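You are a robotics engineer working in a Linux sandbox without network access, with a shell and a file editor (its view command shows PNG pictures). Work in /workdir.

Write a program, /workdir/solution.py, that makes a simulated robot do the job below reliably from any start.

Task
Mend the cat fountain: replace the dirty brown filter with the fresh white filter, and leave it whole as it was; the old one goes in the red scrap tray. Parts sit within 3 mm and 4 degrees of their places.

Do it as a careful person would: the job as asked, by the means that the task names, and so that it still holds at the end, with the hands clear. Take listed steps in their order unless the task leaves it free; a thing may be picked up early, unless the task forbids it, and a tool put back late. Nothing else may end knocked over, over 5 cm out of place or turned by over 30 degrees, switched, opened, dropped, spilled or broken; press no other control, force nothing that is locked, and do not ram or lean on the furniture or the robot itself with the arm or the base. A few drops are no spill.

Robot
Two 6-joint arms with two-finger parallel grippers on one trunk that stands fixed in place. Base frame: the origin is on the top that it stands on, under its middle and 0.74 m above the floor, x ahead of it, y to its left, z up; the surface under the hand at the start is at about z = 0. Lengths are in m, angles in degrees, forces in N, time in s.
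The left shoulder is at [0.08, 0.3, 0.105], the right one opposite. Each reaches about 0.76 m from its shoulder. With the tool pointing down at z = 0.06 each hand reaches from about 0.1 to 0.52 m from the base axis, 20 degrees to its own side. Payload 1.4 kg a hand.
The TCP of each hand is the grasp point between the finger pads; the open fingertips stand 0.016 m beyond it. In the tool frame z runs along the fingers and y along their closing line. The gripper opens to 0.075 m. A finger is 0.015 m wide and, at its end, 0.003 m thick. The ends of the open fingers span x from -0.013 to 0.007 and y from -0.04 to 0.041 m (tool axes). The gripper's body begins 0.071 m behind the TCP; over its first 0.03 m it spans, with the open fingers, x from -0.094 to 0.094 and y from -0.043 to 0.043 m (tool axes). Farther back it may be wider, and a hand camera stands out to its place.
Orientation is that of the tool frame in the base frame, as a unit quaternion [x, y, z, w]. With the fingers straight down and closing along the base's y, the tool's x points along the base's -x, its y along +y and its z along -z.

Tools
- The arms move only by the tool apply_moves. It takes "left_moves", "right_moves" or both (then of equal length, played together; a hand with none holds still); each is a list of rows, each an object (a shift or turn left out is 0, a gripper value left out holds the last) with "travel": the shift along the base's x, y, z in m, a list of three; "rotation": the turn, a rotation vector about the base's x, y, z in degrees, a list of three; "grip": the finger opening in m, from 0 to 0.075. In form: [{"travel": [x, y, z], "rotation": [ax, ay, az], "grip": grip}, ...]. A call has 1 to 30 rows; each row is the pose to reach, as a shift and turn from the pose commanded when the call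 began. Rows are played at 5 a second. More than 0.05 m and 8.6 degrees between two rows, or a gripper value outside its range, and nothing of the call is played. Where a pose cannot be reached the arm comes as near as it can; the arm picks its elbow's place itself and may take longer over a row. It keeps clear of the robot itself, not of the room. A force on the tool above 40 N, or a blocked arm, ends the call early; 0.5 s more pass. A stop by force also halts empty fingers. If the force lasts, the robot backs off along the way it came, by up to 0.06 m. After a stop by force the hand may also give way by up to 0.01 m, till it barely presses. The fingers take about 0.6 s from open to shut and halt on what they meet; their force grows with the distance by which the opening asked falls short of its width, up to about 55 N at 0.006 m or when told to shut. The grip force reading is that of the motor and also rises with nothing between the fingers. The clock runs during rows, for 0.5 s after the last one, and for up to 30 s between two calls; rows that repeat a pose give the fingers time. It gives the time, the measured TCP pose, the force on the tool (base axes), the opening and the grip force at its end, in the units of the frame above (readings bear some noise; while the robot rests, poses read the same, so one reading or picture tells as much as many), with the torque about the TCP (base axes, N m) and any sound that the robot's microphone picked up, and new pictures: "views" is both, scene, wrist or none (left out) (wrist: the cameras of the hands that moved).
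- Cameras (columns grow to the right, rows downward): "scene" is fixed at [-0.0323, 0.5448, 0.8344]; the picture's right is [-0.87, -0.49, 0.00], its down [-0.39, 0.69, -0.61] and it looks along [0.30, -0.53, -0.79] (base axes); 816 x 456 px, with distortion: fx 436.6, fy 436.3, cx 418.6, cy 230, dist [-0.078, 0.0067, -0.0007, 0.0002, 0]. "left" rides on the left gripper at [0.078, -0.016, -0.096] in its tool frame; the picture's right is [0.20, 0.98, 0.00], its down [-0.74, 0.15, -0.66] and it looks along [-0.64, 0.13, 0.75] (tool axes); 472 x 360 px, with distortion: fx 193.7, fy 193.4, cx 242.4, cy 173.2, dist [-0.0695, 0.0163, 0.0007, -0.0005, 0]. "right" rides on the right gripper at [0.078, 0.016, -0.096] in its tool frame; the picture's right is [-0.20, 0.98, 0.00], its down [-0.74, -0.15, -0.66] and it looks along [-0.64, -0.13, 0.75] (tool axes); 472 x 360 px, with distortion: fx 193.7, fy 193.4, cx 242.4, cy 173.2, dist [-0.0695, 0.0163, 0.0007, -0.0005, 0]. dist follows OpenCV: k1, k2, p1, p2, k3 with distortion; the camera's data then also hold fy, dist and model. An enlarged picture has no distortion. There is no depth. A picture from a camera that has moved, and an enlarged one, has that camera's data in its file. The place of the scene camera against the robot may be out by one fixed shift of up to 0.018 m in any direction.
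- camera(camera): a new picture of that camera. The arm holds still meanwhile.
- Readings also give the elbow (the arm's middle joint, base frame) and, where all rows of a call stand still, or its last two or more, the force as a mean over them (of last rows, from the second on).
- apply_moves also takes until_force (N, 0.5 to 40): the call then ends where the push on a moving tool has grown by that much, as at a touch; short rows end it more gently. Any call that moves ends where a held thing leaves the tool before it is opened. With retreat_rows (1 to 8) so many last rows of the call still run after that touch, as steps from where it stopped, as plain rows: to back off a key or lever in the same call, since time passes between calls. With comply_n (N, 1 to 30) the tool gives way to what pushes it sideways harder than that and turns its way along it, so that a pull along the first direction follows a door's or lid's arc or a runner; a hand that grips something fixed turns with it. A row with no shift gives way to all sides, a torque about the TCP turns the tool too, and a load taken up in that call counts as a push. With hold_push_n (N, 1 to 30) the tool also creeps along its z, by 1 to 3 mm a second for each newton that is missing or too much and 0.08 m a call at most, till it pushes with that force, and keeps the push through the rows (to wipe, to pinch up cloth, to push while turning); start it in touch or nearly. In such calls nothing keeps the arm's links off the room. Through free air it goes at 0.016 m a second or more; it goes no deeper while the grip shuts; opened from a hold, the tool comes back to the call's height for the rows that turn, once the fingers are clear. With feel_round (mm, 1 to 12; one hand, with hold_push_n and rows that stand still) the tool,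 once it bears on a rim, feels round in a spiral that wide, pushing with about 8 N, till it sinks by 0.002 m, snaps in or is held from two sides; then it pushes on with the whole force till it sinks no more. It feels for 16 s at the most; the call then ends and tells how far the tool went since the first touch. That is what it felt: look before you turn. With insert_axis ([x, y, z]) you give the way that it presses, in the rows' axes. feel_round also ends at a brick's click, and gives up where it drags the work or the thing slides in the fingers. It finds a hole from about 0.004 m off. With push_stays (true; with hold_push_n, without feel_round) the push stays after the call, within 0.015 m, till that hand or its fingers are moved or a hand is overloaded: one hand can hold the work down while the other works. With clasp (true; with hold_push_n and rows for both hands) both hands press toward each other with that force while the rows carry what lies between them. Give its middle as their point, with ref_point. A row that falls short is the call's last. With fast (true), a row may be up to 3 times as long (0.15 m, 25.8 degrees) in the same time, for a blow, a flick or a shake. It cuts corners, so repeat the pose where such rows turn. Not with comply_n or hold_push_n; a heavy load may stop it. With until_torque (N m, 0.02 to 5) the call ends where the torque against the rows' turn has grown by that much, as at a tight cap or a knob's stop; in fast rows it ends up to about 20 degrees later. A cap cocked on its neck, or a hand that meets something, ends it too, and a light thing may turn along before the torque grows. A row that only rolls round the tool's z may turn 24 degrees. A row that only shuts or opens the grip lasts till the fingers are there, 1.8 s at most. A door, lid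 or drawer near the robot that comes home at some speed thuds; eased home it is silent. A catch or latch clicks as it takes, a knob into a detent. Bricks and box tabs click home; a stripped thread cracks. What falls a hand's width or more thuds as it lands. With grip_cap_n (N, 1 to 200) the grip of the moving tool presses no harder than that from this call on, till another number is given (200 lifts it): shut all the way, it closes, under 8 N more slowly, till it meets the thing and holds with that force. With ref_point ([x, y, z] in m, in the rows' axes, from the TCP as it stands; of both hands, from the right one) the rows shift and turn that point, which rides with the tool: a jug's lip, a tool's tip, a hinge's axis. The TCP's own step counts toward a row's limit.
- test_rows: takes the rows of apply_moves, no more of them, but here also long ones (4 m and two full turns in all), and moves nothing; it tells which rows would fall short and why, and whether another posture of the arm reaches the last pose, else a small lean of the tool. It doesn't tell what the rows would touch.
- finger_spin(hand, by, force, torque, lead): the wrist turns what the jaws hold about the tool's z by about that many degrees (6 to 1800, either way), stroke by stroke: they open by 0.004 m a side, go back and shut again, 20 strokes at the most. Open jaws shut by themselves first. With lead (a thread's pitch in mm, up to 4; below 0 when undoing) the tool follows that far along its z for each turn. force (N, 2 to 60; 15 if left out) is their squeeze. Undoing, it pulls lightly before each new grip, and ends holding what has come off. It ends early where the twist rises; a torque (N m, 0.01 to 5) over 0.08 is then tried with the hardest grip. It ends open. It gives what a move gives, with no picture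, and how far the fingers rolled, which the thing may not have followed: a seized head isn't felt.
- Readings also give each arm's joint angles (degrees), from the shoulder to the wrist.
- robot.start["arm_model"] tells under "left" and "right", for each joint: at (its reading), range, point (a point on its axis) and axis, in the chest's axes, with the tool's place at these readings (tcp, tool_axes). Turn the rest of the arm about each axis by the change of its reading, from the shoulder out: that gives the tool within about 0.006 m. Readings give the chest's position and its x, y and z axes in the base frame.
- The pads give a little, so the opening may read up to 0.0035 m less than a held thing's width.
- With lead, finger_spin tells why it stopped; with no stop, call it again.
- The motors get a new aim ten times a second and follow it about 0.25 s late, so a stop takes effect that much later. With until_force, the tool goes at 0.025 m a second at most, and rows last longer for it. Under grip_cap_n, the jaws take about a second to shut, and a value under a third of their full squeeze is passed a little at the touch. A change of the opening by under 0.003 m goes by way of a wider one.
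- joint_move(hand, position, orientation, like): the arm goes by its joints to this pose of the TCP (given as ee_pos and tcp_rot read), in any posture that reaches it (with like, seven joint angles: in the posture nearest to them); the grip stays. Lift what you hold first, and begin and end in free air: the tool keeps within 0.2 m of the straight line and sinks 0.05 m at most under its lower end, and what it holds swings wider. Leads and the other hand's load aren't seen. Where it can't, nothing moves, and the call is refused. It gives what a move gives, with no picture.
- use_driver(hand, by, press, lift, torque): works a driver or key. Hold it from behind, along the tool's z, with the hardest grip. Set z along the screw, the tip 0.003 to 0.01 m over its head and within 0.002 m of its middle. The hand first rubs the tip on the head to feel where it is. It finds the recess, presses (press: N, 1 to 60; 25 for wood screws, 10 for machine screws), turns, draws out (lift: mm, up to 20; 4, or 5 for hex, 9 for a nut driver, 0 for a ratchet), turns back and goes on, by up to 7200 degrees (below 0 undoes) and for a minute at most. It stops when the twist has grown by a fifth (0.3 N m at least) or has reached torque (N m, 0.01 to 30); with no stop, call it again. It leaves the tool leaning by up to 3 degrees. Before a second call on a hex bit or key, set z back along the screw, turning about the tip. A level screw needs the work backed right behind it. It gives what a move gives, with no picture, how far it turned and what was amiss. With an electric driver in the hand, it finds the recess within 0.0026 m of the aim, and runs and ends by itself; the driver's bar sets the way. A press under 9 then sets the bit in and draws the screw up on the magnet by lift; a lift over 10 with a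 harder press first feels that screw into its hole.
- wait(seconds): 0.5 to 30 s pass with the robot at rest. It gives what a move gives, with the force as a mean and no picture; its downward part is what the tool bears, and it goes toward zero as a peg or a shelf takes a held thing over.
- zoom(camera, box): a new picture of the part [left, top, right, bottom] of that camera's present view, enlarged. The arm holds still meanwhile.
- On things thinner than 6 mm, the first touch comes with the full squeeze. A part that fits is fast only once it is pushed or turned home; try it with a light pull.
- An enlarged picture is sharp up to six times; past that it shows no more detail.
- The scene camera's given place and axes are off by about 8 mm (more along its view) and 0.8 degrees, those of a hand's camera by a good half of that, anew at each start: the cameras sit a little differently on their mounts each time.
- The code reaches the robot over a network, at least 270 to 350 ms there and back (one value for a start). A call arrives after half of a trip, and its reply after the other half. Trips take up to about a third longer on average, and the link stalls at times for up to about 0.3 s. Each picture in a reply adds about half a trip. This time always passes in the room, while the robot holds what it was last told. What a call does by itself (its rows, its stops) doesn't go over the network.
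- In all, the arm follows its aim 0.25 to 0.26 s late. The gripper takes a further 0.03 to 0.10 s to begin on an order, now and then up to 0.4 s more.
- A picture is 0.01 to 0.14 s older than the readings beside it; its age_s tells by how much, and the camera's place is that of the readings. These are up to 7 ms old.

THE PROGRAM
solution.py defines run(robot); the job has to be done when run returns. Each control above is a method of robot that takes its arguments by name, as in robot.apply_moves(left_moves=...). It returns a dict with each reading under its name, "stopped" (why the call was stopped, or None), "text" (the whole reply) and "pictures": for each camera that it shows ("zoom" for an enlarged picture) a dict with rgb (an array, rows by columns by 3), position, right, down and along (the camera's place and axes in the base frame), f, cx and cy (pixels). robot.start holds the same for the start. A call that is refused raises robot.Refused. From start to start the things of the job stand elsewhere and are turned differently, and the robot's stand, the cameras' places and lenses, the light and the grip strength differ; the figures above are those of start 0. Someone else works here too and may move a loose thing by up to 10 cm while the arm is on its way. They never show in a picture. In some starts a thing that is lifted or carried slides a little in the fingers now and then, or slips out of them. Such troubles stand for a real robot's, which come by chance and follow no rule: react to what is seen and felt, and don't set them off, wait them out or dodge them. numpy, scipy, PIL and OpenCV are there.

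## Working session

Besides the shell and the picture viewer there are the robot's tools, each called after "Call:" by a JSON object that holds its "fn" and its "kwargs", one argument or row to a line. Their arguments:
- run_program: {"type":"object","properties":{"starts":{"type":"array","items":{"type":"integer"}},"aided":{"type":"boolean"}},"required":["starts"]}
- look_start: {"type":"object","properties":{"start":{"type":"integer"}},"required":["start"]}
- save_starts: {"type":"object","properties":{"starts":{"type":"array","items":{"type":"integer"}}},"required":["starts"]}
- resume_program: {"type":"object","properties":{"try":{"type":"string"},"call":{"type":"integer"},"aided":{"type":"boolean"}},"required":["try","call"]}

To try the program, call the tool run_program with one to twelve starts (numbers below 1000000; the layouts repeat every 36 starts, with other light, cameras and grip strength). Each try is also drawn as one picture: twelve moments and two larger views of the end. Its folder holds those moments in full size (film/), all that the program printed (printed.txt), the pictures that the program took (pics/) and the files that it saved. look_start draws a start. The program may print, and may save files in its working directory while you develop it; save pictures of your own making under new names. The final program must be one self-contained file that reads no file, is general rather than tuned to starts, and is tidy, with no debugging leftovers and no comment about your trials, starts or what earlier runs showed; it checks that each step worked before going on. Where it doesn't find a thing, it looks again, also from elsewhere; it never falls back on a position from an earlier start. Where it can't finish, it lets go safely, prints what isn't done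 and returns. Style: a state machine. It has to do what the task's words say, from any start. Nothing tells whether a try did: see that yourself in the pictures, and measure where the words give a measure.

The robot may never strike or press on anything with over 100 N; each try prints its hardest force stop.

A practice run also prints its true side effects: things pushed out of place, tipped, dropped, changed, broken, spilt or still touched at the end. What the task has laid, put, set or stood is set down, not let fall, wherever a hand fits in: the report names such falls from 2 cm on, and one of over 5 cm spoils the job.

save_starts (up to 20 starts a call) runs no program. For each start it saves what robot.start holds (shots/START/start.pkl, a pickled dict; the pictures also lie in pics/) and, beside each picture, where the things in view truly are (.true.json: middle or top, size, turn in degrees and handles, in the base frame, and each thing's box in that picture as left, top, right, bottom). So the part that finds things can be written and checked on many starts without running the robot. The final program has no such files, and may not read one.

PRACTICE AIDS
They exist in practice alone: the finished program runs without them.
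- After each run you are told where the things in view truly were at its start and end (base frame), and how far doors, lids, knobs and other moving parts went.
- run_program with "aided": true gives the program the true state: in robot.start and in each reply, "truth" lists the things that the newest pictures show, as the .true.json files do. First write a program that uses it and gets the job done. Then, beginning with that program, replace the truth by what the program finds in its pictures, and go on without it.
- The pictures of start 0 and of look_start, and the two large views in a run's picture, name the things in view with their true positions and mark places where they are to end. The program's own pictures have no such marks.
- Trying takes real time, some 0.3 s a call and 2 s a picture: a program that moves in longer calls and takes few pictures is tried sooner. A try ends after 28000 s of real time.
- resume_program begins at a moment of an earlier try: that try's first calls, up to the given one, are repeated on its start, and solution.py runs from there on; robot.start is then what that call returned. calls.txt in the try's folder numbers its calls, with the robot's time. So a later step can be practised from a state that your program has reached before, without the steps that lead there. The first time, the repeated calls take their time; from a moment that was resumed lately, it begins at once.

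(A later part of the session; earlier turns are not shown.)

```bash
cd /workdir; md5sum solution.py dev/sol_final_040.py; wc -l solution.py dev/src/*.py; cat runs/041_start7/log.txt | cut -c1-260 | tail -90
```

```text
4a3c1e0a03f52a232d504b27b21d877e  solution.py
4a3c1e0a03f52a232d504b27b21d877e  dev/sol_final_040.py
  1651 solution.py
   147 dev/src/10_geom.py
   100 dev/src/20_view.py
   111 dev/src/25_parts.py
   247 dev/src/30_fit.py
   225 dev/src/40_arm.py
    65 dev/src/50_calib.py
   148 dev/src/60_plan.py
   608 dev/src/70_job.py
  3302 total
   #29 r daisy: [230.8 -28.5 113. ] tilt 0.1 yaw 8.5 d=[-4.7  0.5  1. ]  [true [231, -33] z 112 tilt 0 yaw -84.0]
   plan right ('lean 15', '[  64. -592.    0.] tilt 0.0 yaw -138.6', 'r 0.32 0.29')
GRASP ('daisy', 'aside')  call 59 t=106
   lower r=0.32: False off [1.6 2.6 1.6] lags [2.7, 1.6]
   #30 r daisy: [231.  -28.7 113.4] tilt 0.2 yaw 8.6 d=[ 0.2 -0.2  0.4]  [true [231, -33] z 112 tilt 0 yaw -84.0]
   lower r=0.32: False off [ 0.5  0.7 -0.5] lags [-0.6, -0.5, -0.5]
   #31 r daisy: [231.5 -28.2 113.2] tilt 0.1 yaw 8.5 d=[ 0.5  0.6 -0.2]  [true [231, -33] z 112 tilt 0 yaw -84.0]
   #32 r daisy: [230.8 -28.3 113.4] tilt 0.1 yaw 8.2 d=[-0.8 -0.2  0.2]  [true [231, -33] z 112 tilt 0 yaw -84.0]
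   grip 0.0000 -> 0.0276
LIFT ('daisy', 'aside')  call 75 t=128
   !! apply_moves None | heard: pop | pop
   #33 r daisy: [228.7 -30.3 137. ] tilt 0.5 yaw 8.8 d=[-0.6  0.5 -0.2]  [true [229, -34] z 136 tilt 0 yaw -84.0]
CARRY ('daisy', 'aside')  call 77 t=130
   !! apply_moves stopped in row 9 (right hand): the held thing left the tool; the commanded pose is now the measured one | heard: thud / stopped in row 9 (right hand): the held thing left the tool; the commanded pose is now the measured one | thud
  TROUBLE Trouble('the right arm was stopped (stopped in row 9 (right hand): the held thing left the tool; the commanded pose is now the measured one)')
FIND ('daisy', 'aside')  call 79 t=140
   grip 0.0475 -> 0.0472
   #34 r daisy: None guess [  64.7 -589.6    0. ]  [true [207, -411] z 0 tilt 0 yaw 152.0]
   #34 r daisy~: None guess [  64.7 -589.6    0. ]  [true [207, -411] z 0 tilt 0 yaw 152.0]
   #36 l daisy: None guess [  64.7 -589.6    0. ]  [true [207, -411] z 0 tilt 0 yaw 152.0]
   #36 l daisy~: None guess [  64.7 -589.6    0. ]  [true [207, -411] z 0 tilt 0 yaw 152.0]
   #38 l daisy~: [ 220.7 -411.4    8.4] tilt 1.0 yaw -160.4 d=[-3.3  8.6  8.4]  [true [207, -411] z 0 tilt 0 yaw 152.0]
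CHECK ('daisy', 'aside')  call 88 t=158
   #39 l daisy: [ 220.7 -411.4    8.4] tilt 1.0 yaw -160.5 d=[ 0. -0. -0.]  [true [207, -411] z 0 tilt 0 yaw 152.0]
PLAN ('dish', 'aside')  call 89 t=158
   plan right ('lean 15', '[ 148. -576.    0.] tilt 0.0 yaw -131.4', 'r 0.32 0.29')
APPROACH ('dish', 'aside')  call 97 t=176
   #43 r dish: [230.6 -28.5  81.5] tilt 0.2 yaw -1.3 d=[-0.2 -0.2  1.5]  [true [231, -33] z 80 tilt 0 yaw -84.0]
   plan right ('lean 15', '[ 148. -576.    0.] tilt 0.0 yaw -131.5', 'r 0.32 0.29')
GRASP ('dish', 'aside')  call 102 t=187
   lower r=0.32: False off [1.7 0.8 0.2] lags [-0.4, 0.2, 0.2]
   #44 r dish: [231.4 -28.9  81.2] tilt 0.1 yaw -1.5 d=[ 0.7 -0.4 -0.3]  [true [231, -33] z 80 tilt 0 yaw -84.0]
   lower r=0.32: False off [-0.3  0.1 -0.3] lags [2.4, -0.1, -0.3]
   #45 r dish: [231.1 -28.4  80.8] tilt 0.1 yaw -1.5 d=[-0.2  0.5 -0.4]  [true [231, -33] z 80 tilt 0 yaw -84.0]
   grip 0.0000 -> 0.0389
LIFT ('dish', 'aside')  call 112 t=203
   #46 r dish: [229.7 -31.1 135.4] tilt 1.2 yaw -1.5 d=[-0.4 -0.2 -0.2]  [true [229, -34] z 133 tilt 1 yaw -84.0]
CARRY ('dish', 'aside')  call 114 t=205
   !! apply_moves stopped in row 13 (right hand): the held thing left the tool; the commanded pose is now the measured one | stopped in row 13 (right hand): the held thing left the tool; the commanded pose is now the measured one | None
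  TROUBLE Trouble('the right arm was stopped (stopped in row 13 (right hand): the held thing left the tool; the commanded pose is now the measured one)')
FIND ('dish', 'aside')  call 115 t=209
   grip 0.0586 -> 0.0582
   #47 r dish: None guess [ 241.9 -187.7    0. ]  [true [197, -173] z -6 tilt 34 yaw -105.0]
   #47 r dish~: None guess [ 241.9 -187.7    0. ]  [true [197, -173] z -6 tilt 34 yaw -105.0]
   #49 r dish~: [ 205.4 -165.1   44.5] tilt 33.7 yaw -42.7 d=[ 17.4  -9.1 -35.5]  [true [197, -173] z -6 tilt 34 yaw -105.0]
PLAN ('dish', 'aside')  call 120 t=214
   test: right hand would fall short: row 9, 10, 11, 12, 13, 14, 15 (row 9: the arm would meet the robot's body; short by 0.015 m and 5.0 degrees; no clear posture reaches the last pose from here; it does with
   test: right hand would fall short: row 10, 11, 12, 13, 14, 15 (row 10: the arm would meet the robot's body; short by 0.017 m and 6.0 degrees; no clear posture reaches the last pose from here; it does with t
   test: right hand would fall short: row 9, 10, 11, 12, 13, 14, 15 (row 9: the arm would meet the robot's body; short by 0.02 m and 7.0 degrees; no clear posture reaches the last pose from here; it does with 
   test: right hand would fall short: row 11, 12, 13, 14, 15 (row 11: the arm would meet the robot's body; short by 0.004 m and 0.0 degrees; no clear posture reaches the last pose from here; it does with the t
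   test: right hand would fall short: row 9, 10, 11, 12, 13, 14, 15 (row 9: the arm would meet the robot's body; short by 0.015 m and 6.0 degrees; no clear posture reaches the last pose from here; it does with
   test: right hand would fall short: row 9, 10, 11, 12, 13, 14, 15 (row 9: the arm would meet the robot's body; short by 0.009 m and 3.0 degrees; no clear posture reaches the last pose from here; it does with
   test: right hand would fall short: row 9, 10, 11, 12, 13, 14, 15 (row 9: the arm would meet the robot's body; short by 0.02 m and 7.0 degrees; no clear posture reaches the last pose from here)
   plan right ('lean 15', '[ 144. -572.    0.] tilt 0.0 yaw -128.4', 'r 0.20 0.28')
APPROACH ('dish', 'aside')  call 135 t=227
   #53 r dish: [ 205.9 -163.3   45.8] tilt 34.4 yaw -42.5 d=[0.6 1.8 1.3]  [true [197, -173] z -6 tilt 34 yaw -105.0]
   test: right hand would fall short: row 9, 10, 11, 12, 13, 14, 15 (row 9: the arm would meet the robot's body; short by 0.013 m and 5.0 degrees; no clear posture reaches the last pose from here; it does with
   test: right hand would fall short: row 10, 11, 12, 13, 14, 15 (row 10: the arm would meet the robot's body; short by 0.016 m and 7.0 degrees; no clear posture reaches the last pose from here; it does with t
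   test: right hand would fall short: row 9, 10, 11, 12, 13, 14, 15 (row 9: the arm would meet the robot's body; short by 0.018 m and 7.0 degrees; no clear posture reaches the last pose from here; it does with
   test: right hand would fall short: row 11, 12, 13, 14, 15 (row 11: the arm would meet the robot's body; short by 0.005 m and 0.0 degrees; no clear posture reaches the last pose from here; it does with the t
   test: right hand would fall short: row 9, 10, 11, 12, 13, 14, 15 (row 9: the arm would meet the robot's body; short by 0.014 m and 6.0 degrees; no clear posture reaches the last pose from here; it does with
   test: right hand would fall short: row 9, 10, 11, 12, 13, 14, 15 (row 9: the arm would meet the robot's body; short by 0.009 m and 3.0 degrees; no clear posture reaches the last pose from here; it does with
   test: right hand would fall short: row 9, 10, 11, 12, 13, 14, 15 (row 9: the arm would meet the robot's body; short by 0.018 m and 7.0 degrees; no clear posture reaches the last pose from here)
   plan right ('lean 15', '[ 144. -572.    0.] tilt 0.0 yaw -128.5', 'r 0.20 0.28')
GRASP ('dish', 'aside')  call 146 t=237
   lower r=0.17: False off [1.8 1.5 2.1] lags [1.4, 1.4, 2.2, 2.2, 1.6, 2.1, 2.1]
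   #54 r dish: [ 204.6 -163.4   43.7] tilt 33.8 yaw -42.7 d=[-1.4 -0.1 -2.1]  [true [197, -173] z -6 tilt 34 yaw -105.0]
   lower r=0.18: False off [-2.1 -1.2 -1.9] lags [-1.8, 1.5, -1.9]
   #55 r dish: [ 204.6 -162.8   43.2] tilt 33.7 yaw -42.8 d=[ 0.1  0.6 -0.5]  [true [197, -173] z -6 tilt 34 yaw -105.0]
   grip 0.0000 -> 0.0391
LIFT ('dish', 'aside')  call 167 t=272
   !! apply_moves None | right hand out of reach, approached as far as the arm can: row 7 (row 7: the arm would meet the robot's body; short by 0.006 m and 0.0 degrees) | None
  TROUBLE Trouble('the right arm was stopped (it fell short)')
LIFT ('dish', 'aside')  call 168 t=275
   !! apply_moves None | right hand out of reach, approached as far as the arm can: row 3 (row 3: the arm would meet the robot's body; short by 0.004 m and 0.0 degrees) | None
  TROUBLE Trouble('the right arm was stopped (it fell short)')
LIFT ('dish', 'aside')  call 169 t=276
   !! apply_moves None | right hand out of reach, approached as far as the arm can: row 1 (row 1: the arm would meet the robot's body; short by 0.007 m and 0.0 degrees) | None
  TROUBLE Trouble('the right arm was stopped (it fell short)')
LIFT ('dish', 'aside')  call 170 t=278
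   !! apply_moves None | right hand out of reach, approached as far as the arm can: row 1 (row 1: the arm would meet the robot's body; short by 0.007 m and 0.0 degrees) | None
  TROUBLE Trouble('the right arm was stopped (it fell short)')
GIVE_UP ('dish', 'aside')  call 171 t=279
LIFT ('dish', 'aside')  call 171 t=279
   !! apply_moves None | right hand out of reach, approached as far as the arm can: row 1 (row 1: the arm would meet the robot's body; short by 0.007 m and 0.0 degrees) | None
  TROUBLE Trouble('the right arm was stopped (it fell short)')
   !! apply_moves None | right hand out of reach, approached as far as the arm can: row 1 (row 1: the arm would meet the robot's body; short by 0.006 m and 1.0 degrees) | None
   lower r=0.15: True off [ -0.   -0.1 113.8] lags [11.4]
   grip 0.0586 -> 0.0592
END call 176 t=288 pictures 56
```

```bash
cd /workdir; cat dev/src/70_job.py
```

```text
# ---------------------------------------------------------------- the job

State = Enum("State", "WAKE CALIBRATE SURVEY PLAN APPROACH GRASP LIFT CARRY AIM SET_DOWN CENTRE THREAD SEAT PRESS "
                      "RELEASE CHECK FIND PICK_UP HAND_OVER WITHDRAW INSPECT GIVE_UP DONE")
STEPS = ((DAISY, ASIDE), (DISH, ASIDE), (DIRTY_FILTER, IN_TRAY),
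         (FRESH_FILTER, ON_PIPE), (DISH, ON_PIPE), (DAISY, ON_PIPE))
MOST_TROUBLES = 7       # for one step


class Job:
    """The state machine. Each state is the method of the same name, which returns the next state."""

    def __init__(self, robot):
        self.robot = robot
        self.arms = [Arm(robot, side) for side in SIDES]
        self.calibrated = False
        self.poses = {}                                     # where each thing was last seen
        self.stack = [BASIN, DIRTY_FILTER, DISH, DAISY]     # what the fountain consists of at present
        self.yaws = {}                                      # how the parts sat in the fountain
        self.rests = {}                                     # for each part, a place on the table or the tray
        self.todo = list(STEPS)
        self.troubles = Counter()
        self.arm, self.holding, self.width = self.arms[0], False, 0.0
        self.in_hand = self.goal = None                     # the part's pose in the tool's axes, and where it is to go
        self.meeting = self.next_hold = None                # for a hand-over: its pose there, and in the other tool
        self.resume = State.LIFT                            # where to go on after a trouble, with the part in hand

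    def run(self):
        state = State.WAKE
        while state is not State.DONE:
            try:
                state = getattr(self, state.name.lower())()
            except (Trouble, self.robot.Refused) as trouble:
                print(f"{state.name}: {trouble}")
                state = self.after_trouble()

    def after_trouble(self):
        if self.holding and self.fingers_empty():
            self.holding, self.poses[self.part] = False, self.held_pose.level(0.0)
        self.troubles[len(self.todo)] += 1
        if self.troubles[len(self.todo)] > MOST_TROUBLES:
            return State.GIVE_UP
        if not self.calibrated:
            return State.WAKE
        if FRESH_FILTER not in self.poses or TRAY not in self.poses:
            return State.SURVEY
        if not self.todo:
            return State.INSPECT
        return self.resume if self.holding else State.FIND

    @property
    def part(self):
        return self.todo[0][0]

    @property
    def destination(self):
        return self.todo[0][1]

    @property
    def base(self):
        """The thing by which the part's goal is found."""
        return TRAY if self.destination == IN_TRAY else DISH if self.part is DAISY else BASIN

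    @property
    def eye(self):
        """The arm that looks at that thing. A filter or the dish hides the basin from the hand that holds it."""
        return self.other(self.arm) if self.base is BASIN else self.arm

    @property
    def fountain(self):
        return self.poses[BASIN].p

    @property
    def held_pose(self):
        return self.arm.pose @ self.in_hand

    def other(self, arm):
        return self.arms[arm is self.arms[0]]

    def tool_for(self, pose):
        return pose @ self.in_hand.inverse()

    def covers(self):
        return self.part.covers(self.held_pose) if self.holding else []

    def make_room(self, arm, *points):
        """Takes the other arm home, or farther out if this one's hand is near there, or is to go to a point that is."""
        other = self.other(arm)
        near = any(norm((other.lookout(0).p - point)[:2]) < 0.2 for point in (arm.pose.p, *points))
        other.travel(other.lookout(70 if near else 0))

    # ---- seeing

    def note(self, thing, pose):
        """Remembers a thing's pose; the parts of the fountain go with each other."""
        if thing in self.stack and abs(pose.p[2] - thing.seat) < 0.01 or not self.calibrated:
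            for each in self.stack:
                self.poses[each] = Pose(pose.p, self.poses.get(each, pose).R).level(each.seat)
        self.poses[thing] = pose if thing.grip else pose.level(0.0)
        return pose

    def sight(self, arm, thing, guess=None, rough=False, turned=True):
        """The pose of a thing that stands about where it is thought to, or None."""
        guess = guess or self.poses[thing]
        view = arm.look(thing.bounds(guess, 0.03 if rough else 0.012))
        pose = measure(view, thing, guess, rough, self.covers(), turned)
        if not pose and not rough:
            pose = measure(view, thing, guess, True, self.covers(), turned)
        return self.note(thing, pose) if pose and self.could_rest(thing, pose) else None

    def could_rest(self, thing, pose):
        """Whether the thing can stand like this. What looks like a white filter floating is the basin's rim."""
        if thing in FILTERS:
            off_axis, z = norm((pose.p - self.fountain)[:2]), pose.p[2]
            if off_axis < 0.07 and z < thing.seat - 0.015:
                return False
            if thing is FRESH_FILTER and z > 0.04 and pose.tilt < 18:
                return off_axis < 0.015 or off_axis > 0.06 and abs(z - BASIN.body[1]) < 0.006
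        return -0.04 < pose.p[2] < 0.15 and (pose.tilt < 60 or thing in self.rests)

    def guesses(self, view, thing):
        """Where the picture suggests that a thing is. A part that has been carried may have fallen any way."""
        last, carried = self.poses.get(thing), thing in self.rests and thing not in self.stack
        heights = {0.0, thing.seat, DISH.seat + 0.01} if carried else {thing.seat * (thing in self.stack)}
        turn = last.level(0.0).R if last else None
        found = [(score, Pose(point, turn)) for z in heights for score, point in search(view, thing, z, self.covers())
                 if not carried or z == 0 or norm((point - self.fountain)[:2]) < 0.15]
        if carried and thing is DAISY:
            found += [(score, Pose(point + DAISY.height * UP, np.diag([1, -1, -1])))
                      for score, point in search(view, DAISY_STEM, 0.0)]
        found = [(score + 0.3 * bool(last and norm((pose.p - last.p)[:2]) < 0.13), pose) for score, pose in found
                 if min(arm.radius(pose.p) for arm in self.arms) < 0.55]
        yield from (pose for _, pose in sorted(found, key=lambda each: -each[0])[:4])
        if carried and thing in FILTERS:
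            yield from search_on_edge(view, thing, self.fountain)

    def spot(self, arm, thing):
        """The pose of a thing that is anywhere in the camera's present view, or None."""
        pose = self.sight(arm, thing) if thing in self.poses else None
        if pose:
            return pose
        poses = (self.sight(arm, thing, guess, rough=True) for guess in self.guesses(arm.look(), thing))
        return next(filter(None, poses), None)

    def seek(self, thing):
        """Looks for a thing with the free hands, from near where it was and then all over the table.
        Returns the arm that sees it."""
        arms = [arm for arm in self.arms if not (self.holding and arm is self.arm)]
        stances = [(arm, arm.lookout(direction)) for direction in LOOKOUTS for arm in arms]
        if thing in self.poses:
            last = at_height(self.poses[thing].p, 0.2)
            stances[:0] = [(arm, arm.easy_stance(arm.within(last, 0.17, np.clip(arm.radius(last) - 0.07, 0.17, 0.42))))
                           for arm in sorted(arms, key=lambda arm: arm.radius(last))]
        for arm, stance in stances:
            if stance is None:
                continue
            if not self.holding:
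                self.make_room(arm, stance.p)
            arm.travel(stance)
            if self.spot(arm, thing):
                return arm
        raise Trouble(f"the {thing.name} is nowhere to be seen")

    def take_hold(self, arm, width, resume):
        """Shuts the fingers, and tells by their opening that they have the part."""
        arm.grip(0.0)
        if abs(arm.opening - width) > 0.005:
            raise Trouble(f"the fingers missed the {self.part.name}")
        self.arm, self.holding, self.width, self.resume = arm, True, arm.opening, resume
        self.in_hand = arm.pose.inverse() @ self.poses[self.part]
        self.stack = [each for each in self.stack if each is not self.part]

    def fingers_empty(self):
        return self.arm.opening < self.width - 0.008

    def check_hold(self):
        """Makes sure that the part is still in the fingers, and measures how it sits there."""
        part, guess = self.part, self.held_pose
        view = self.arm.look(part.bounds(guess, 0.012))
        pose = measure(view, part, guess) or measure(view, part, guess, rough=True)
        if not pose or norm(pose.p - guess.p) > 0.008:
            self.arm.grip(0.0)
        if self.fingers_empty():
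            raise Trouble(f"the {part.name} slipped out of the fingers")
        if pose:
            self.in_hand = self.arm.pose.inverse() @ pose
        self.poses[part] = self.held_pose

    # ---- states: getting ready

    def wake(self):
        """Finds where each camera sits against its fingertips, and raises the hands."""
        self.calibration = Calibration(self.arms)
        for arm in self.arms:
            views = [arm.look(arm.pose.apply(FINGERS))]
            arm.travel(arm.easy_stance(at_height(arm.pose.p, 0.2)) or arm.lookout(0), 0.0, grip=OPEN)
            for direction in (-30, 0, 30, 60, -60):
                arm.travel(arm.lookout(direction))
                views.append(arm.look(arm.pose.apply(FINGERS)))
                tips = finger_tips(views, arm.pose, arm.opening) if len(views) > 2 else None
                if tips is not None:
                    break
            arm.go_home()
            if tips is None:
                raise Trouble(f"the {arm.side} camera doesn't show the fingertips")
            self.calibration.add_tips(arm, tips)
        return State.CALIBRATE

    def calibrate(self):
        """Finds the fountain, and corrects both arms' readings by looking at its dish from several sides."""
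        self.seek(DISH)
        for arm in sorted(self.arms, key=lambda arm: arm.radius(self.fountain)):
            self.make_room(arm)
            for offset in ([-0.1, 0.06, 0.22], [0.0, 0.0, 0.195], [-0.06, -0.06, 0.19], None):
                if offset:
                    point = self.fountain + rot_z(arm.azimuth(self.fountain)) @ offset
                    stance = arm.easy_stance(arm.within(point, 0.15, 0.46 + offset[0] / 2))
                else:
                    stance = watch_pose(arm, self.fountain, self.other(arm), [self.other(arm).q])
                if stance is None:
                    continue
                arm.travel(stance)
                dish = self.sight(arm, DISH, rough=True) or self.spot(arm, DISH)
                if not dish:
                    raise Trouble("the dish is out of sight")
                dish, agreed = self.calibration.add_dish(arm, dish)
                if not agreed:
                    raise Trouble("the views of the dish don't agree")
                self.note(DISH, dish)
            arm.go_home()
        self.calibrated = True
        return State.SURVEY

    def survey(self):
        """Makes sure of the fresh filter and the tray before the fountain is opened."""
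        self.seek(FRESH_FILTER)
        self.seek(TRAY)
        return State.PLAN

    # ---- states: moving one part

    def plan(self):
        """Chooses the arm, the grip and the goal for the next step."""
        part, pose = self.part, self.poses[self.part]
        if pose.tilt > 50 and part is not DISH:
            return State.PICK_UP
        goal = {ON_PIPE: Pose(at_height(self.fountain, part.seat), rot_z(self.yaws.get(part, 0.0))),
                IN_TRAY: self.poses[TRAY].level(TRAY_FLOOR), ASIDE: pose}[self.destination]
        for arm in sorted(self.arms, key=lambda arm: max(arm.radius(pose.p), arm.radius(goal.p))):
            if arm.radius(pose.p) > 0.53:
                continue
            self.make_room(arm, pose.p)
            if self.destination == ASIDE:
                goal = self.free_spot(arm, part) or self.rests.get(part)
            if goal and self.choose_grip(arm, goal):
                self.rests[part] = self.goal if self.destination != ON_PIPE else self.rests.get(part, pose)
                return State.APPROACH
        if self.destination != ASIDE and part not in self.stack and not self.lies_aside():
            self.todo.insert(0, (part, ASIDE))
        elif self.destination == IN_TRAY and self.stack == [BASIN]:
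            self.todo.insert(0, (part, ON_PIPE))    # one arm passes it to the other by way of the pipe
        else:
            raise Trouble(f"neither arm can take the {part.name} {self.destination}")
        return State.PLAN

    def choose_grip(self, arm, goal):
        plan = plan_grip(arm, self.part, self.poses[self.part], goal, self.fountain, self.destination)
        if plan:
            self.arm, (self.in_hand, self.goal) = arm, plan
        return bool(plan)

    def free_spot(self, arm, part):
        """A place on the table where the arm can lay the part, or None."""
        views = []
        for directions in ((0, 30, 60), (-30, -60)):
            for direction in directions:
                arm.travel(arm.lookout(direction))
                views.append(arm.look())
            spot = parking_spot(arm, part, free_room(views), self.fountain)
            if spot is not None:
                return Pose(spot)
        return None

    def approach(self):
        """Brings the open hand over the part, and looks whether it is still there."""
        arm, part, planned = self.arm, self.part, self.poses[self.part]
        tool = self.tool_for(planned)
        above = self.tool_for(planned.level(planned.p[2] + 0.08))
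        above.p[2] = max(min(above.p[2], TRAVEL_HEIGHT - 0.025), tool.p[2] + 0.04)
        arm.travel(above, grip=part.width + 0.028)
        pose = self.spot(arm, part)
        if not pose:
            raise Trouble(f"the {part.name} isn't where it was")
        return State.GRASP if norm(pose.p - planned.p) < 0.02 and self.choose_grip(arm, self.goal) else State.PLAN

    def grasp(self):
        """Goes down round the hub, centres on it by sight, and grips."""
        arm, part = self.arm, self.part
        for lift in (0.025, 0.0, 0.0, 0.0):
            planned = self.poses[part]
            tool = self.tool_for(planned @ Pose(lift * UP))
            if lift == 0 and norm(arm.pose.p - tool.p) < 0.001:
                break
            if arm.pose.p[2] - tool.p[2] > 0.004 and arm.lower(tool):
                raise Trouble(f"the hand met something over the {part.name}")
            arm.settle(tool)
            pose = self.sight(arm, part)
            if not pose or norm(pose.p - planned.p) > 0.008:
                raise Trouble(f"the {part.name} has moved")
        if part in self.stack:
            self.yaws.setdefault(FRESH_FILTER if part is DIRTY_FILTER else part, self.poses[part].yaw)
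        self.take_hold(arm, part.width, State.LIFT)
        return State.LIFT

    def lift(self):
        """Draws the part straight up till it is clear of everything."""
        pose = self.held_pose
        height = CARRY_HEIGHT + self.part.radius * np.sin(np.radians(pose.tilt)) * (pose.tilt > 5)
        clear = off_the_wall(self.part, pose, self.fountain)
        way = (Pose(at_height(clear, z), pose.R) for z in (min(pose.p[2] + 0.03, height), height))
        self.arm.move(*map(self.tool_for, way), step=0.008)
        self.check_hold()
        return State.CARRY

    def carry_to(self, point, height=CARRY_HEIGHT):
        """Carries the part level, turned as it is to end."""
        clear = self.tool_for(self.goal.level(CARRY_HEIGHT)).p[2]
        self.arm.travel(self.tool_for(Pose(at_height(point, height), self.goal.R)), clear)

    def carry(self):
        """Takes the part over its goal; short of the tray, so that the camera sees past the part."""
        arm, point = self.arm, self.goal.p
        self.make_room(arm)
        if self.destination == IN_TRAY:
            point = arm.within(point, 0.0, max(arm.radius(point) - 0.06, 0.18))
        self.carry_to(point)
        self.check_hold()
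        return State.SET_DOWN if self.destination == ASIDE else State.AIM

    def aim(self):
        """Looks again at what is to take the part, and brings the part right over it."""
        arm, eye, base, planned = self.arm, self.eye, self.base, self.goal
        if eye is not arm:
            eye.travel(watch_pose(eye, self.fountain, arm, [arm.q, arm.joints(self.tool_for(planned), arm.q)[0]]))
        pose = self.sight(eye, base)
        in_place = pose and norm((pose.p - planned.p)[:2]) < 0.025
        if not in_place:
            self.make_room(arm)
            self.carry_to(arm.lookout(0).p)
            self.seek(base)
        self.goal = Pose(at_height(self.poses[base].p, planned.p[2]), planned.R)
        if base is TRAY:
            self.goal = self.goal.turned(arm.azimuth(self.goal.p) - arm.azimuth(planned.p))
        elif not in_place:
            raise Trouble(f"the {base.name} isn't where it was")
        self.carry_to(self.goal.p)
        self.check_hold()
        return State.THREAD if self.destination == ON_PIPE else State.SET_DOWN

    def set_down(self):
        """Lowers the part till the table or the tray bears it."""
        arm = self.arm
        arm.move(self.tool_for(self.goal.shifted(0.05 * UP)), step=0.015)
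        self.check_hold()
        arm.settle(self.tool_for(self.goal.shifted(0.045 * UP)), 0.002)
        arm.lower(self.tool_for(self.goal.shifted(0.012 * UP)))
        if not arm.lower(self.tool_for(self.goal.shifted(-0.04 * UP)), 0.006):
            raise Trouble(f"nothing bears the {self.part.name}")
        arm.relax()
        self.check_hold()
        if self.held_pose.p[2] > self.goal.p[2] + 0.022:
            raise Trouble(f"something is in the way of the {self.part.name}")
        return State.CENTRE if self.destination == IN_TRAY else State.RELEASE

    def centre(self):
        """Shifts the dirty filter to the middle of the tray, in which it rests."""
        arm, floor = self.arm, self.held_pose.p[2]
        for _ in range(3):
            rest = self.held_pose
            tray = self.sight(arm, TRAY, Pose(rest.p - TRAY_FLOOR * UP, self.poses[TRAY].R), rough=True, turned=False)
            if not tray or norm((rest.p - tray.p)[:2]) > 0.03:
                raise Trouble("the tray isn't under the filter")
            if norm((rest.p - tray.p)[:2]) < 0.002:
                break
            middle = Pose(tray.p, self.goal.R)
            arm.move(self.tool_for(rest.level(floor + 0.01)), step=0.005, free=False)
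            arm.settle(self.tool_for(middle.level(floor + 0.007)))
            arm.move(self.tool_for(middle.level(floor - 0.002)), step=0.003, free=False)
            self.check_hold()
        return State.RELEASE

    def on_pipe_axis(self):
        """The held part's pose in axes that stand at the pipe's foot, from one picture of both."""
        part, eye, base, guess = self.part, self.eye, self.base, self.held_pose
        view = eye.look(np.vstack([part.bounds(guess, 0.008), base.bounds(self.poses[base], -0.02 * (base is DISH))]))
        pose = measure(view, part, guess)
        under = measure(view, base, self.poses[base], covers=part.covers(pose or guess))
        if not pose or not under:
            self.check_hold()
            raise Trouble(f"the {part.name} and the {base.name} aren't both in sight")
        self.note(base, under)
        return (under @ Pose(-base.seat * UP, rot_z(-under.yaw))).inverse() @ pose

    def tool_to(self, seen, point):
        """The tool's pose that takes the part from where it is seen to a point in the same axes, upright."""
        held = self.held_pose
        upright = rot_z(wrap(self.goal.yaw - held.yaw)) @ rot_z(seen.yaw) @ seen.R.T @ held.R
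        return self.tool_for(Pose(held.p + point - seen.p, upright))

    def thread(self):
        """Centres the bore just over the pipe, and tries whether it goes on."""
        arm, part, tool_to = self.arm, self.part, self.tool_to
        mouth = BASIN.height - part.bore
        seen = self.on_pipe_axis()
        for aim in [np.zeros(3), np.zeros(3), *ring(0.0015, 0.0, np.radians([0, 120, 240, 60, 180, 300]))]:
            for _ in range(6):
                centred = norm((seen.p - aim)[:2]) < 0.002
                if norm((seen.p - aim)[:2]) < 0.0007 and seen.p[2] < mouth + 0.005 and seen.tilt < 1.2:
                    break
                arm.move(tool_to(seen, aim + (mouth + (0.003 if centred else 0.006)) * UP), step=0.005)
                seen = self.on_pipe_axis()
            arm.heard = ""
            arm.lower(tool_to(seen, aim + (mouth - 0.009) * UP))
            seen = self.on_pipe_axis()
            if seen.p[2] < mouth - 0.0035 and norm(seen.p[:2]) < 0.003:
                return State.SEAT
            arm.move(tool_to(seen, at_height(seen.p, mouth + 0.006)), step=0.005, free=False)
            self.check_hold()
            seen = self.on_pipe_axis()
        raise Trouble(f"the {part.name} doesn't go onto the pipe")

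    def seat(self):
        """Slides the part down the pipe. The dish has some play on it, so it is centred just over its seat."""
        arm, part = self.arm, self.part
        seen = self.on_pipe_axis()
        if part is DISH:
            arm.lower(self.tool_to(seen, (part.seat + 0.005) * UP))
            for corrections_left in (3, 2, 1, 0):
                seen = self.on_pipe_axis()
                if norm(seen.p[:2]) < 0.0007 or not corrections_left:
                    break
                arm.move(self.tool_to(seen, (part.seat + 0.005) * UP), step=0.005, free=False)
        arm.lower(self.tool_to(seen, at_height(seen.p, part.seat - 0.004)))
        return State.PRESS if part is DAISY else State.RELEASE

    def press(self):
        """Pushes the daisy home till it snaps in."""
        arm = self.arm
        for depth in (0.008, 0.014, 0.02, 0.028):
            if "snap" not in arm.heard:
                arm.move(arm.pose.shifted(-depth * UP), step=0.004, free=False)
        if "snap" not in arm.heard:
            raise Trouble("the daisy doesn't snap in")
        return State.RELEASE

    def release(self):
        """Lets the part go where it rests, and rises."""
        arm, part = self.arm, self.part
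        arm.relax()
        self.poses[part] = self.held_pose
        self.let_go()
        arm.move(arm.raised(arm.pose, arm.pose.p[2] + 0.035), step=0.01)
        self.make_room(arm)
        return State.CHECK

    def let_go(self):
        self.arm.grip(self.part.width + 0.02)
        self.holding = False

    def lies_aside(self):
        """Whether the part lies flat on the table, out of the way of everything else."""
        part, pose = self.part, self.poses[self.part]
        gaps = [norm((other.p - pose.p)[:2]) - part.radius - thing.radius - 0.03 * (thing is BASIN)
                for thing, other in self.poses.items() if thing is not part]
        return pose.p[2] < 0.025 and pose.tilt < 9 and min(gaps) > 0.005

    def in_tray(self):
        """Whether the dirty filter lies flat in the tray, as one hand sees both."""
        pose = self.spot(self.seek(TRAY), DIRTY_FILTER)
        offset = pose and self.poses[TRAY].inverse() @ pose
        return bool(offset and (np.abs(offset.p[:2]) < [0.032, 0.024]).all() and offset.tilt < 6)

    def check(self):
        """Looks whether the part lies as it should."""
        arm, part = self.arm, self.part
        pose = self.spot(arm, part)
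        if not pose:
            raise Trouble(f"the {part.name} isn't where it was let go")
        if self.destination == ON_PIPE:
            good = abs(pose.p[2] - part.seat) < 0.004 and pose.tilt < 4
        else:
            good = self.in_tray() if self.destination == IN_TRAY else self.lies_aside()
        if not good:
            raise Trouble(f"the {part.name} doesn't lie as it should")
        if self.destination == ON_PIPE:
            self.stack.append(part)
            self.note(part, pose)
        self.todo.pop(0)
        return State.PLAN if self.todo else State.INSPECT

    # ---- states: getting a part back

    def find(self):
        """Takes the empty hand away, and looks for the part wherever it is."""
        self.let_go()
        self.arm = self.seek(self.part)
        return State.CHECK if self.destination == ASIDE and self.lies_aside() else State.PLAN

    def pick_up(self):
        """Takes a filter that stands on edge by its rim, or the upturned daisy by its stem, and lifts it clear."""
        part, planned, fountain = self.part, self.poses[self.part], self.fountain
        for arm in sorted(self.arms, key=lambda arm: arm.radius(planned.p)):
            taker = self.other(arm)
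            self.make_room(taker)
            self.make_room(arm, planned.p)
            picking = arm.radius(planned.p) < 0.53 and plan_pick_up(arm, part, planned, fountain)
            spot = picking and self.free_spot(taker, part)
            self.make_room(arm, planned.p)
            laying = spot and plan_grip(taker, part, spot, spot, fountain, ASIDE)
            meeting = laying and plan_meeting(arm, picking[0], taker, laying[0])
            if meeting:
                break
        else:
            raise Trouble(f"the hands can't turn the {part.name} over")
        self.arm, (self.in_hand, high), (self.meeting, turn) = arm, picking, meeting
        self.next_hold, self.goal = (each.turned(turn) for each in laying)
        arm.swing(self.tool_for(high), grip=0.048)
        pose = planned
        for gap in (0.04, 0.02):
            arm.move(drawn_back(self.tool_for(pose), gap), step=0.015)
            pose = planned.shifted((self.sight(arm, part, pose) or pose).p - planned.p)
        arm.settle(drawn_back(self.tool_for(pose), 0.02))
        if arm.lower(self.tool_for(pose)):
            raise Trouble(f"the hand met something by the {part.name}")
        self.poses[part] = pose
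        self.take_hold(arm, spare_grips(part)[1], State.HAND_OVER)
        if self.destination != ASIDE:
            self.todo.insert(0, (part, ASIDE))
        arm.move(self.tool_for(Pose(at_height(high.p, pose.p[2] + 0.03), pose.R)), self.tool_for(high), step=0.015)
        return State.HAND_OVER

    def hand_over(self):
        """Turns that part's hub to the other hand, which centres on it by sight and takes it."""
        giver, taker, part = self.arm, self.other(self.arm), self.part
        taker.grip(part.width + 0.028)
        self.make_room(giver)
        giver.swing(self.tool_for(self.meeting))
        taker.go_home()
        taker.swing(drawn_back(self.meeting @ self.next_hold.inverse(), 0.06))
        pose, turn = self.held_pose, 0.0
        for gap in (0.025, 0.0, 0.0):
            pose = measure(taker.look(part.bounds(pose, 0.03)), part, pose, rough=True)
            if not pose:
                giver.grip(0.0)
                raise Trouble(f"the {taker.side} hand doesn't see the {part.name} in the other")
            turn = (self.meeting.inverse() @ pose).yaw
            taker.settle(drawn_back(pose.turned(-turn) @ self.next_hold.inverse(), gap))
        self.poses[part] = pose
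        self.take_hold(taker, part.width, State.WITHDRAW)
        self.goal = self.rests[part] = self.goal.turned(turn)
        return State.WITHDRAW

    def withdraw(self):
        """The hand that gave the part lets go and leaves; the other turns it upright."""
        giver = self.other(self.arm)
        giver.grip(0.048)
        giver.move(drawn_back(giver.pose), step=0.01)
        for arm in (giver, self.arm):
            arm.swing(arm.lookout(0))
        self.resume = State.LIFT
        return State.LIFT

    # ---- states: ending

    def inspect(self):
        """Looks over the finished work, and takes the hands clear."""
        if not self.in_tray():
            self.todo.append((DIRTY_FILTER, IN_TRAY))
            raise Trouble("the dirty filter is out of the tray")
        for arm in self.arms:
            arm.go_home()
        print("The fountain is whole, with the fresh filter in it; the dirty one lies in the tray.")
        return State.DONE

    def give_up(self):
        """Lays down what is held, takes the hands clear, and tells what is left."""
        print("Not done: " + ("; ".join(f"{part.name} {where}" for part, where in self.todo) or "the last look"))
        with suppress(Trouble, self.robot.Refused):
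            self.make_room(self.arm)
        if self.holding:
            self.goal = self.rests[self.part]
            with suppress(Trouble, self.robot.Refused):
                self.lift()
                self.carry_to(self.goal.p)
            with suppress(Trouble, self.robot.Refused):
                self.arm.lower(self.arm.pose.shifted(-(self.held_pose.p[2] + 0.03) * UP))
            with suppress(Trouble, self.robot.Refused):
                self.arm.relax()
                self.let_go()
        with suppress(Trouble, self.robot.Refused):
            self.arm.go_home()
        return State.DONE


def run(robot):
    Job(robot).run()
```

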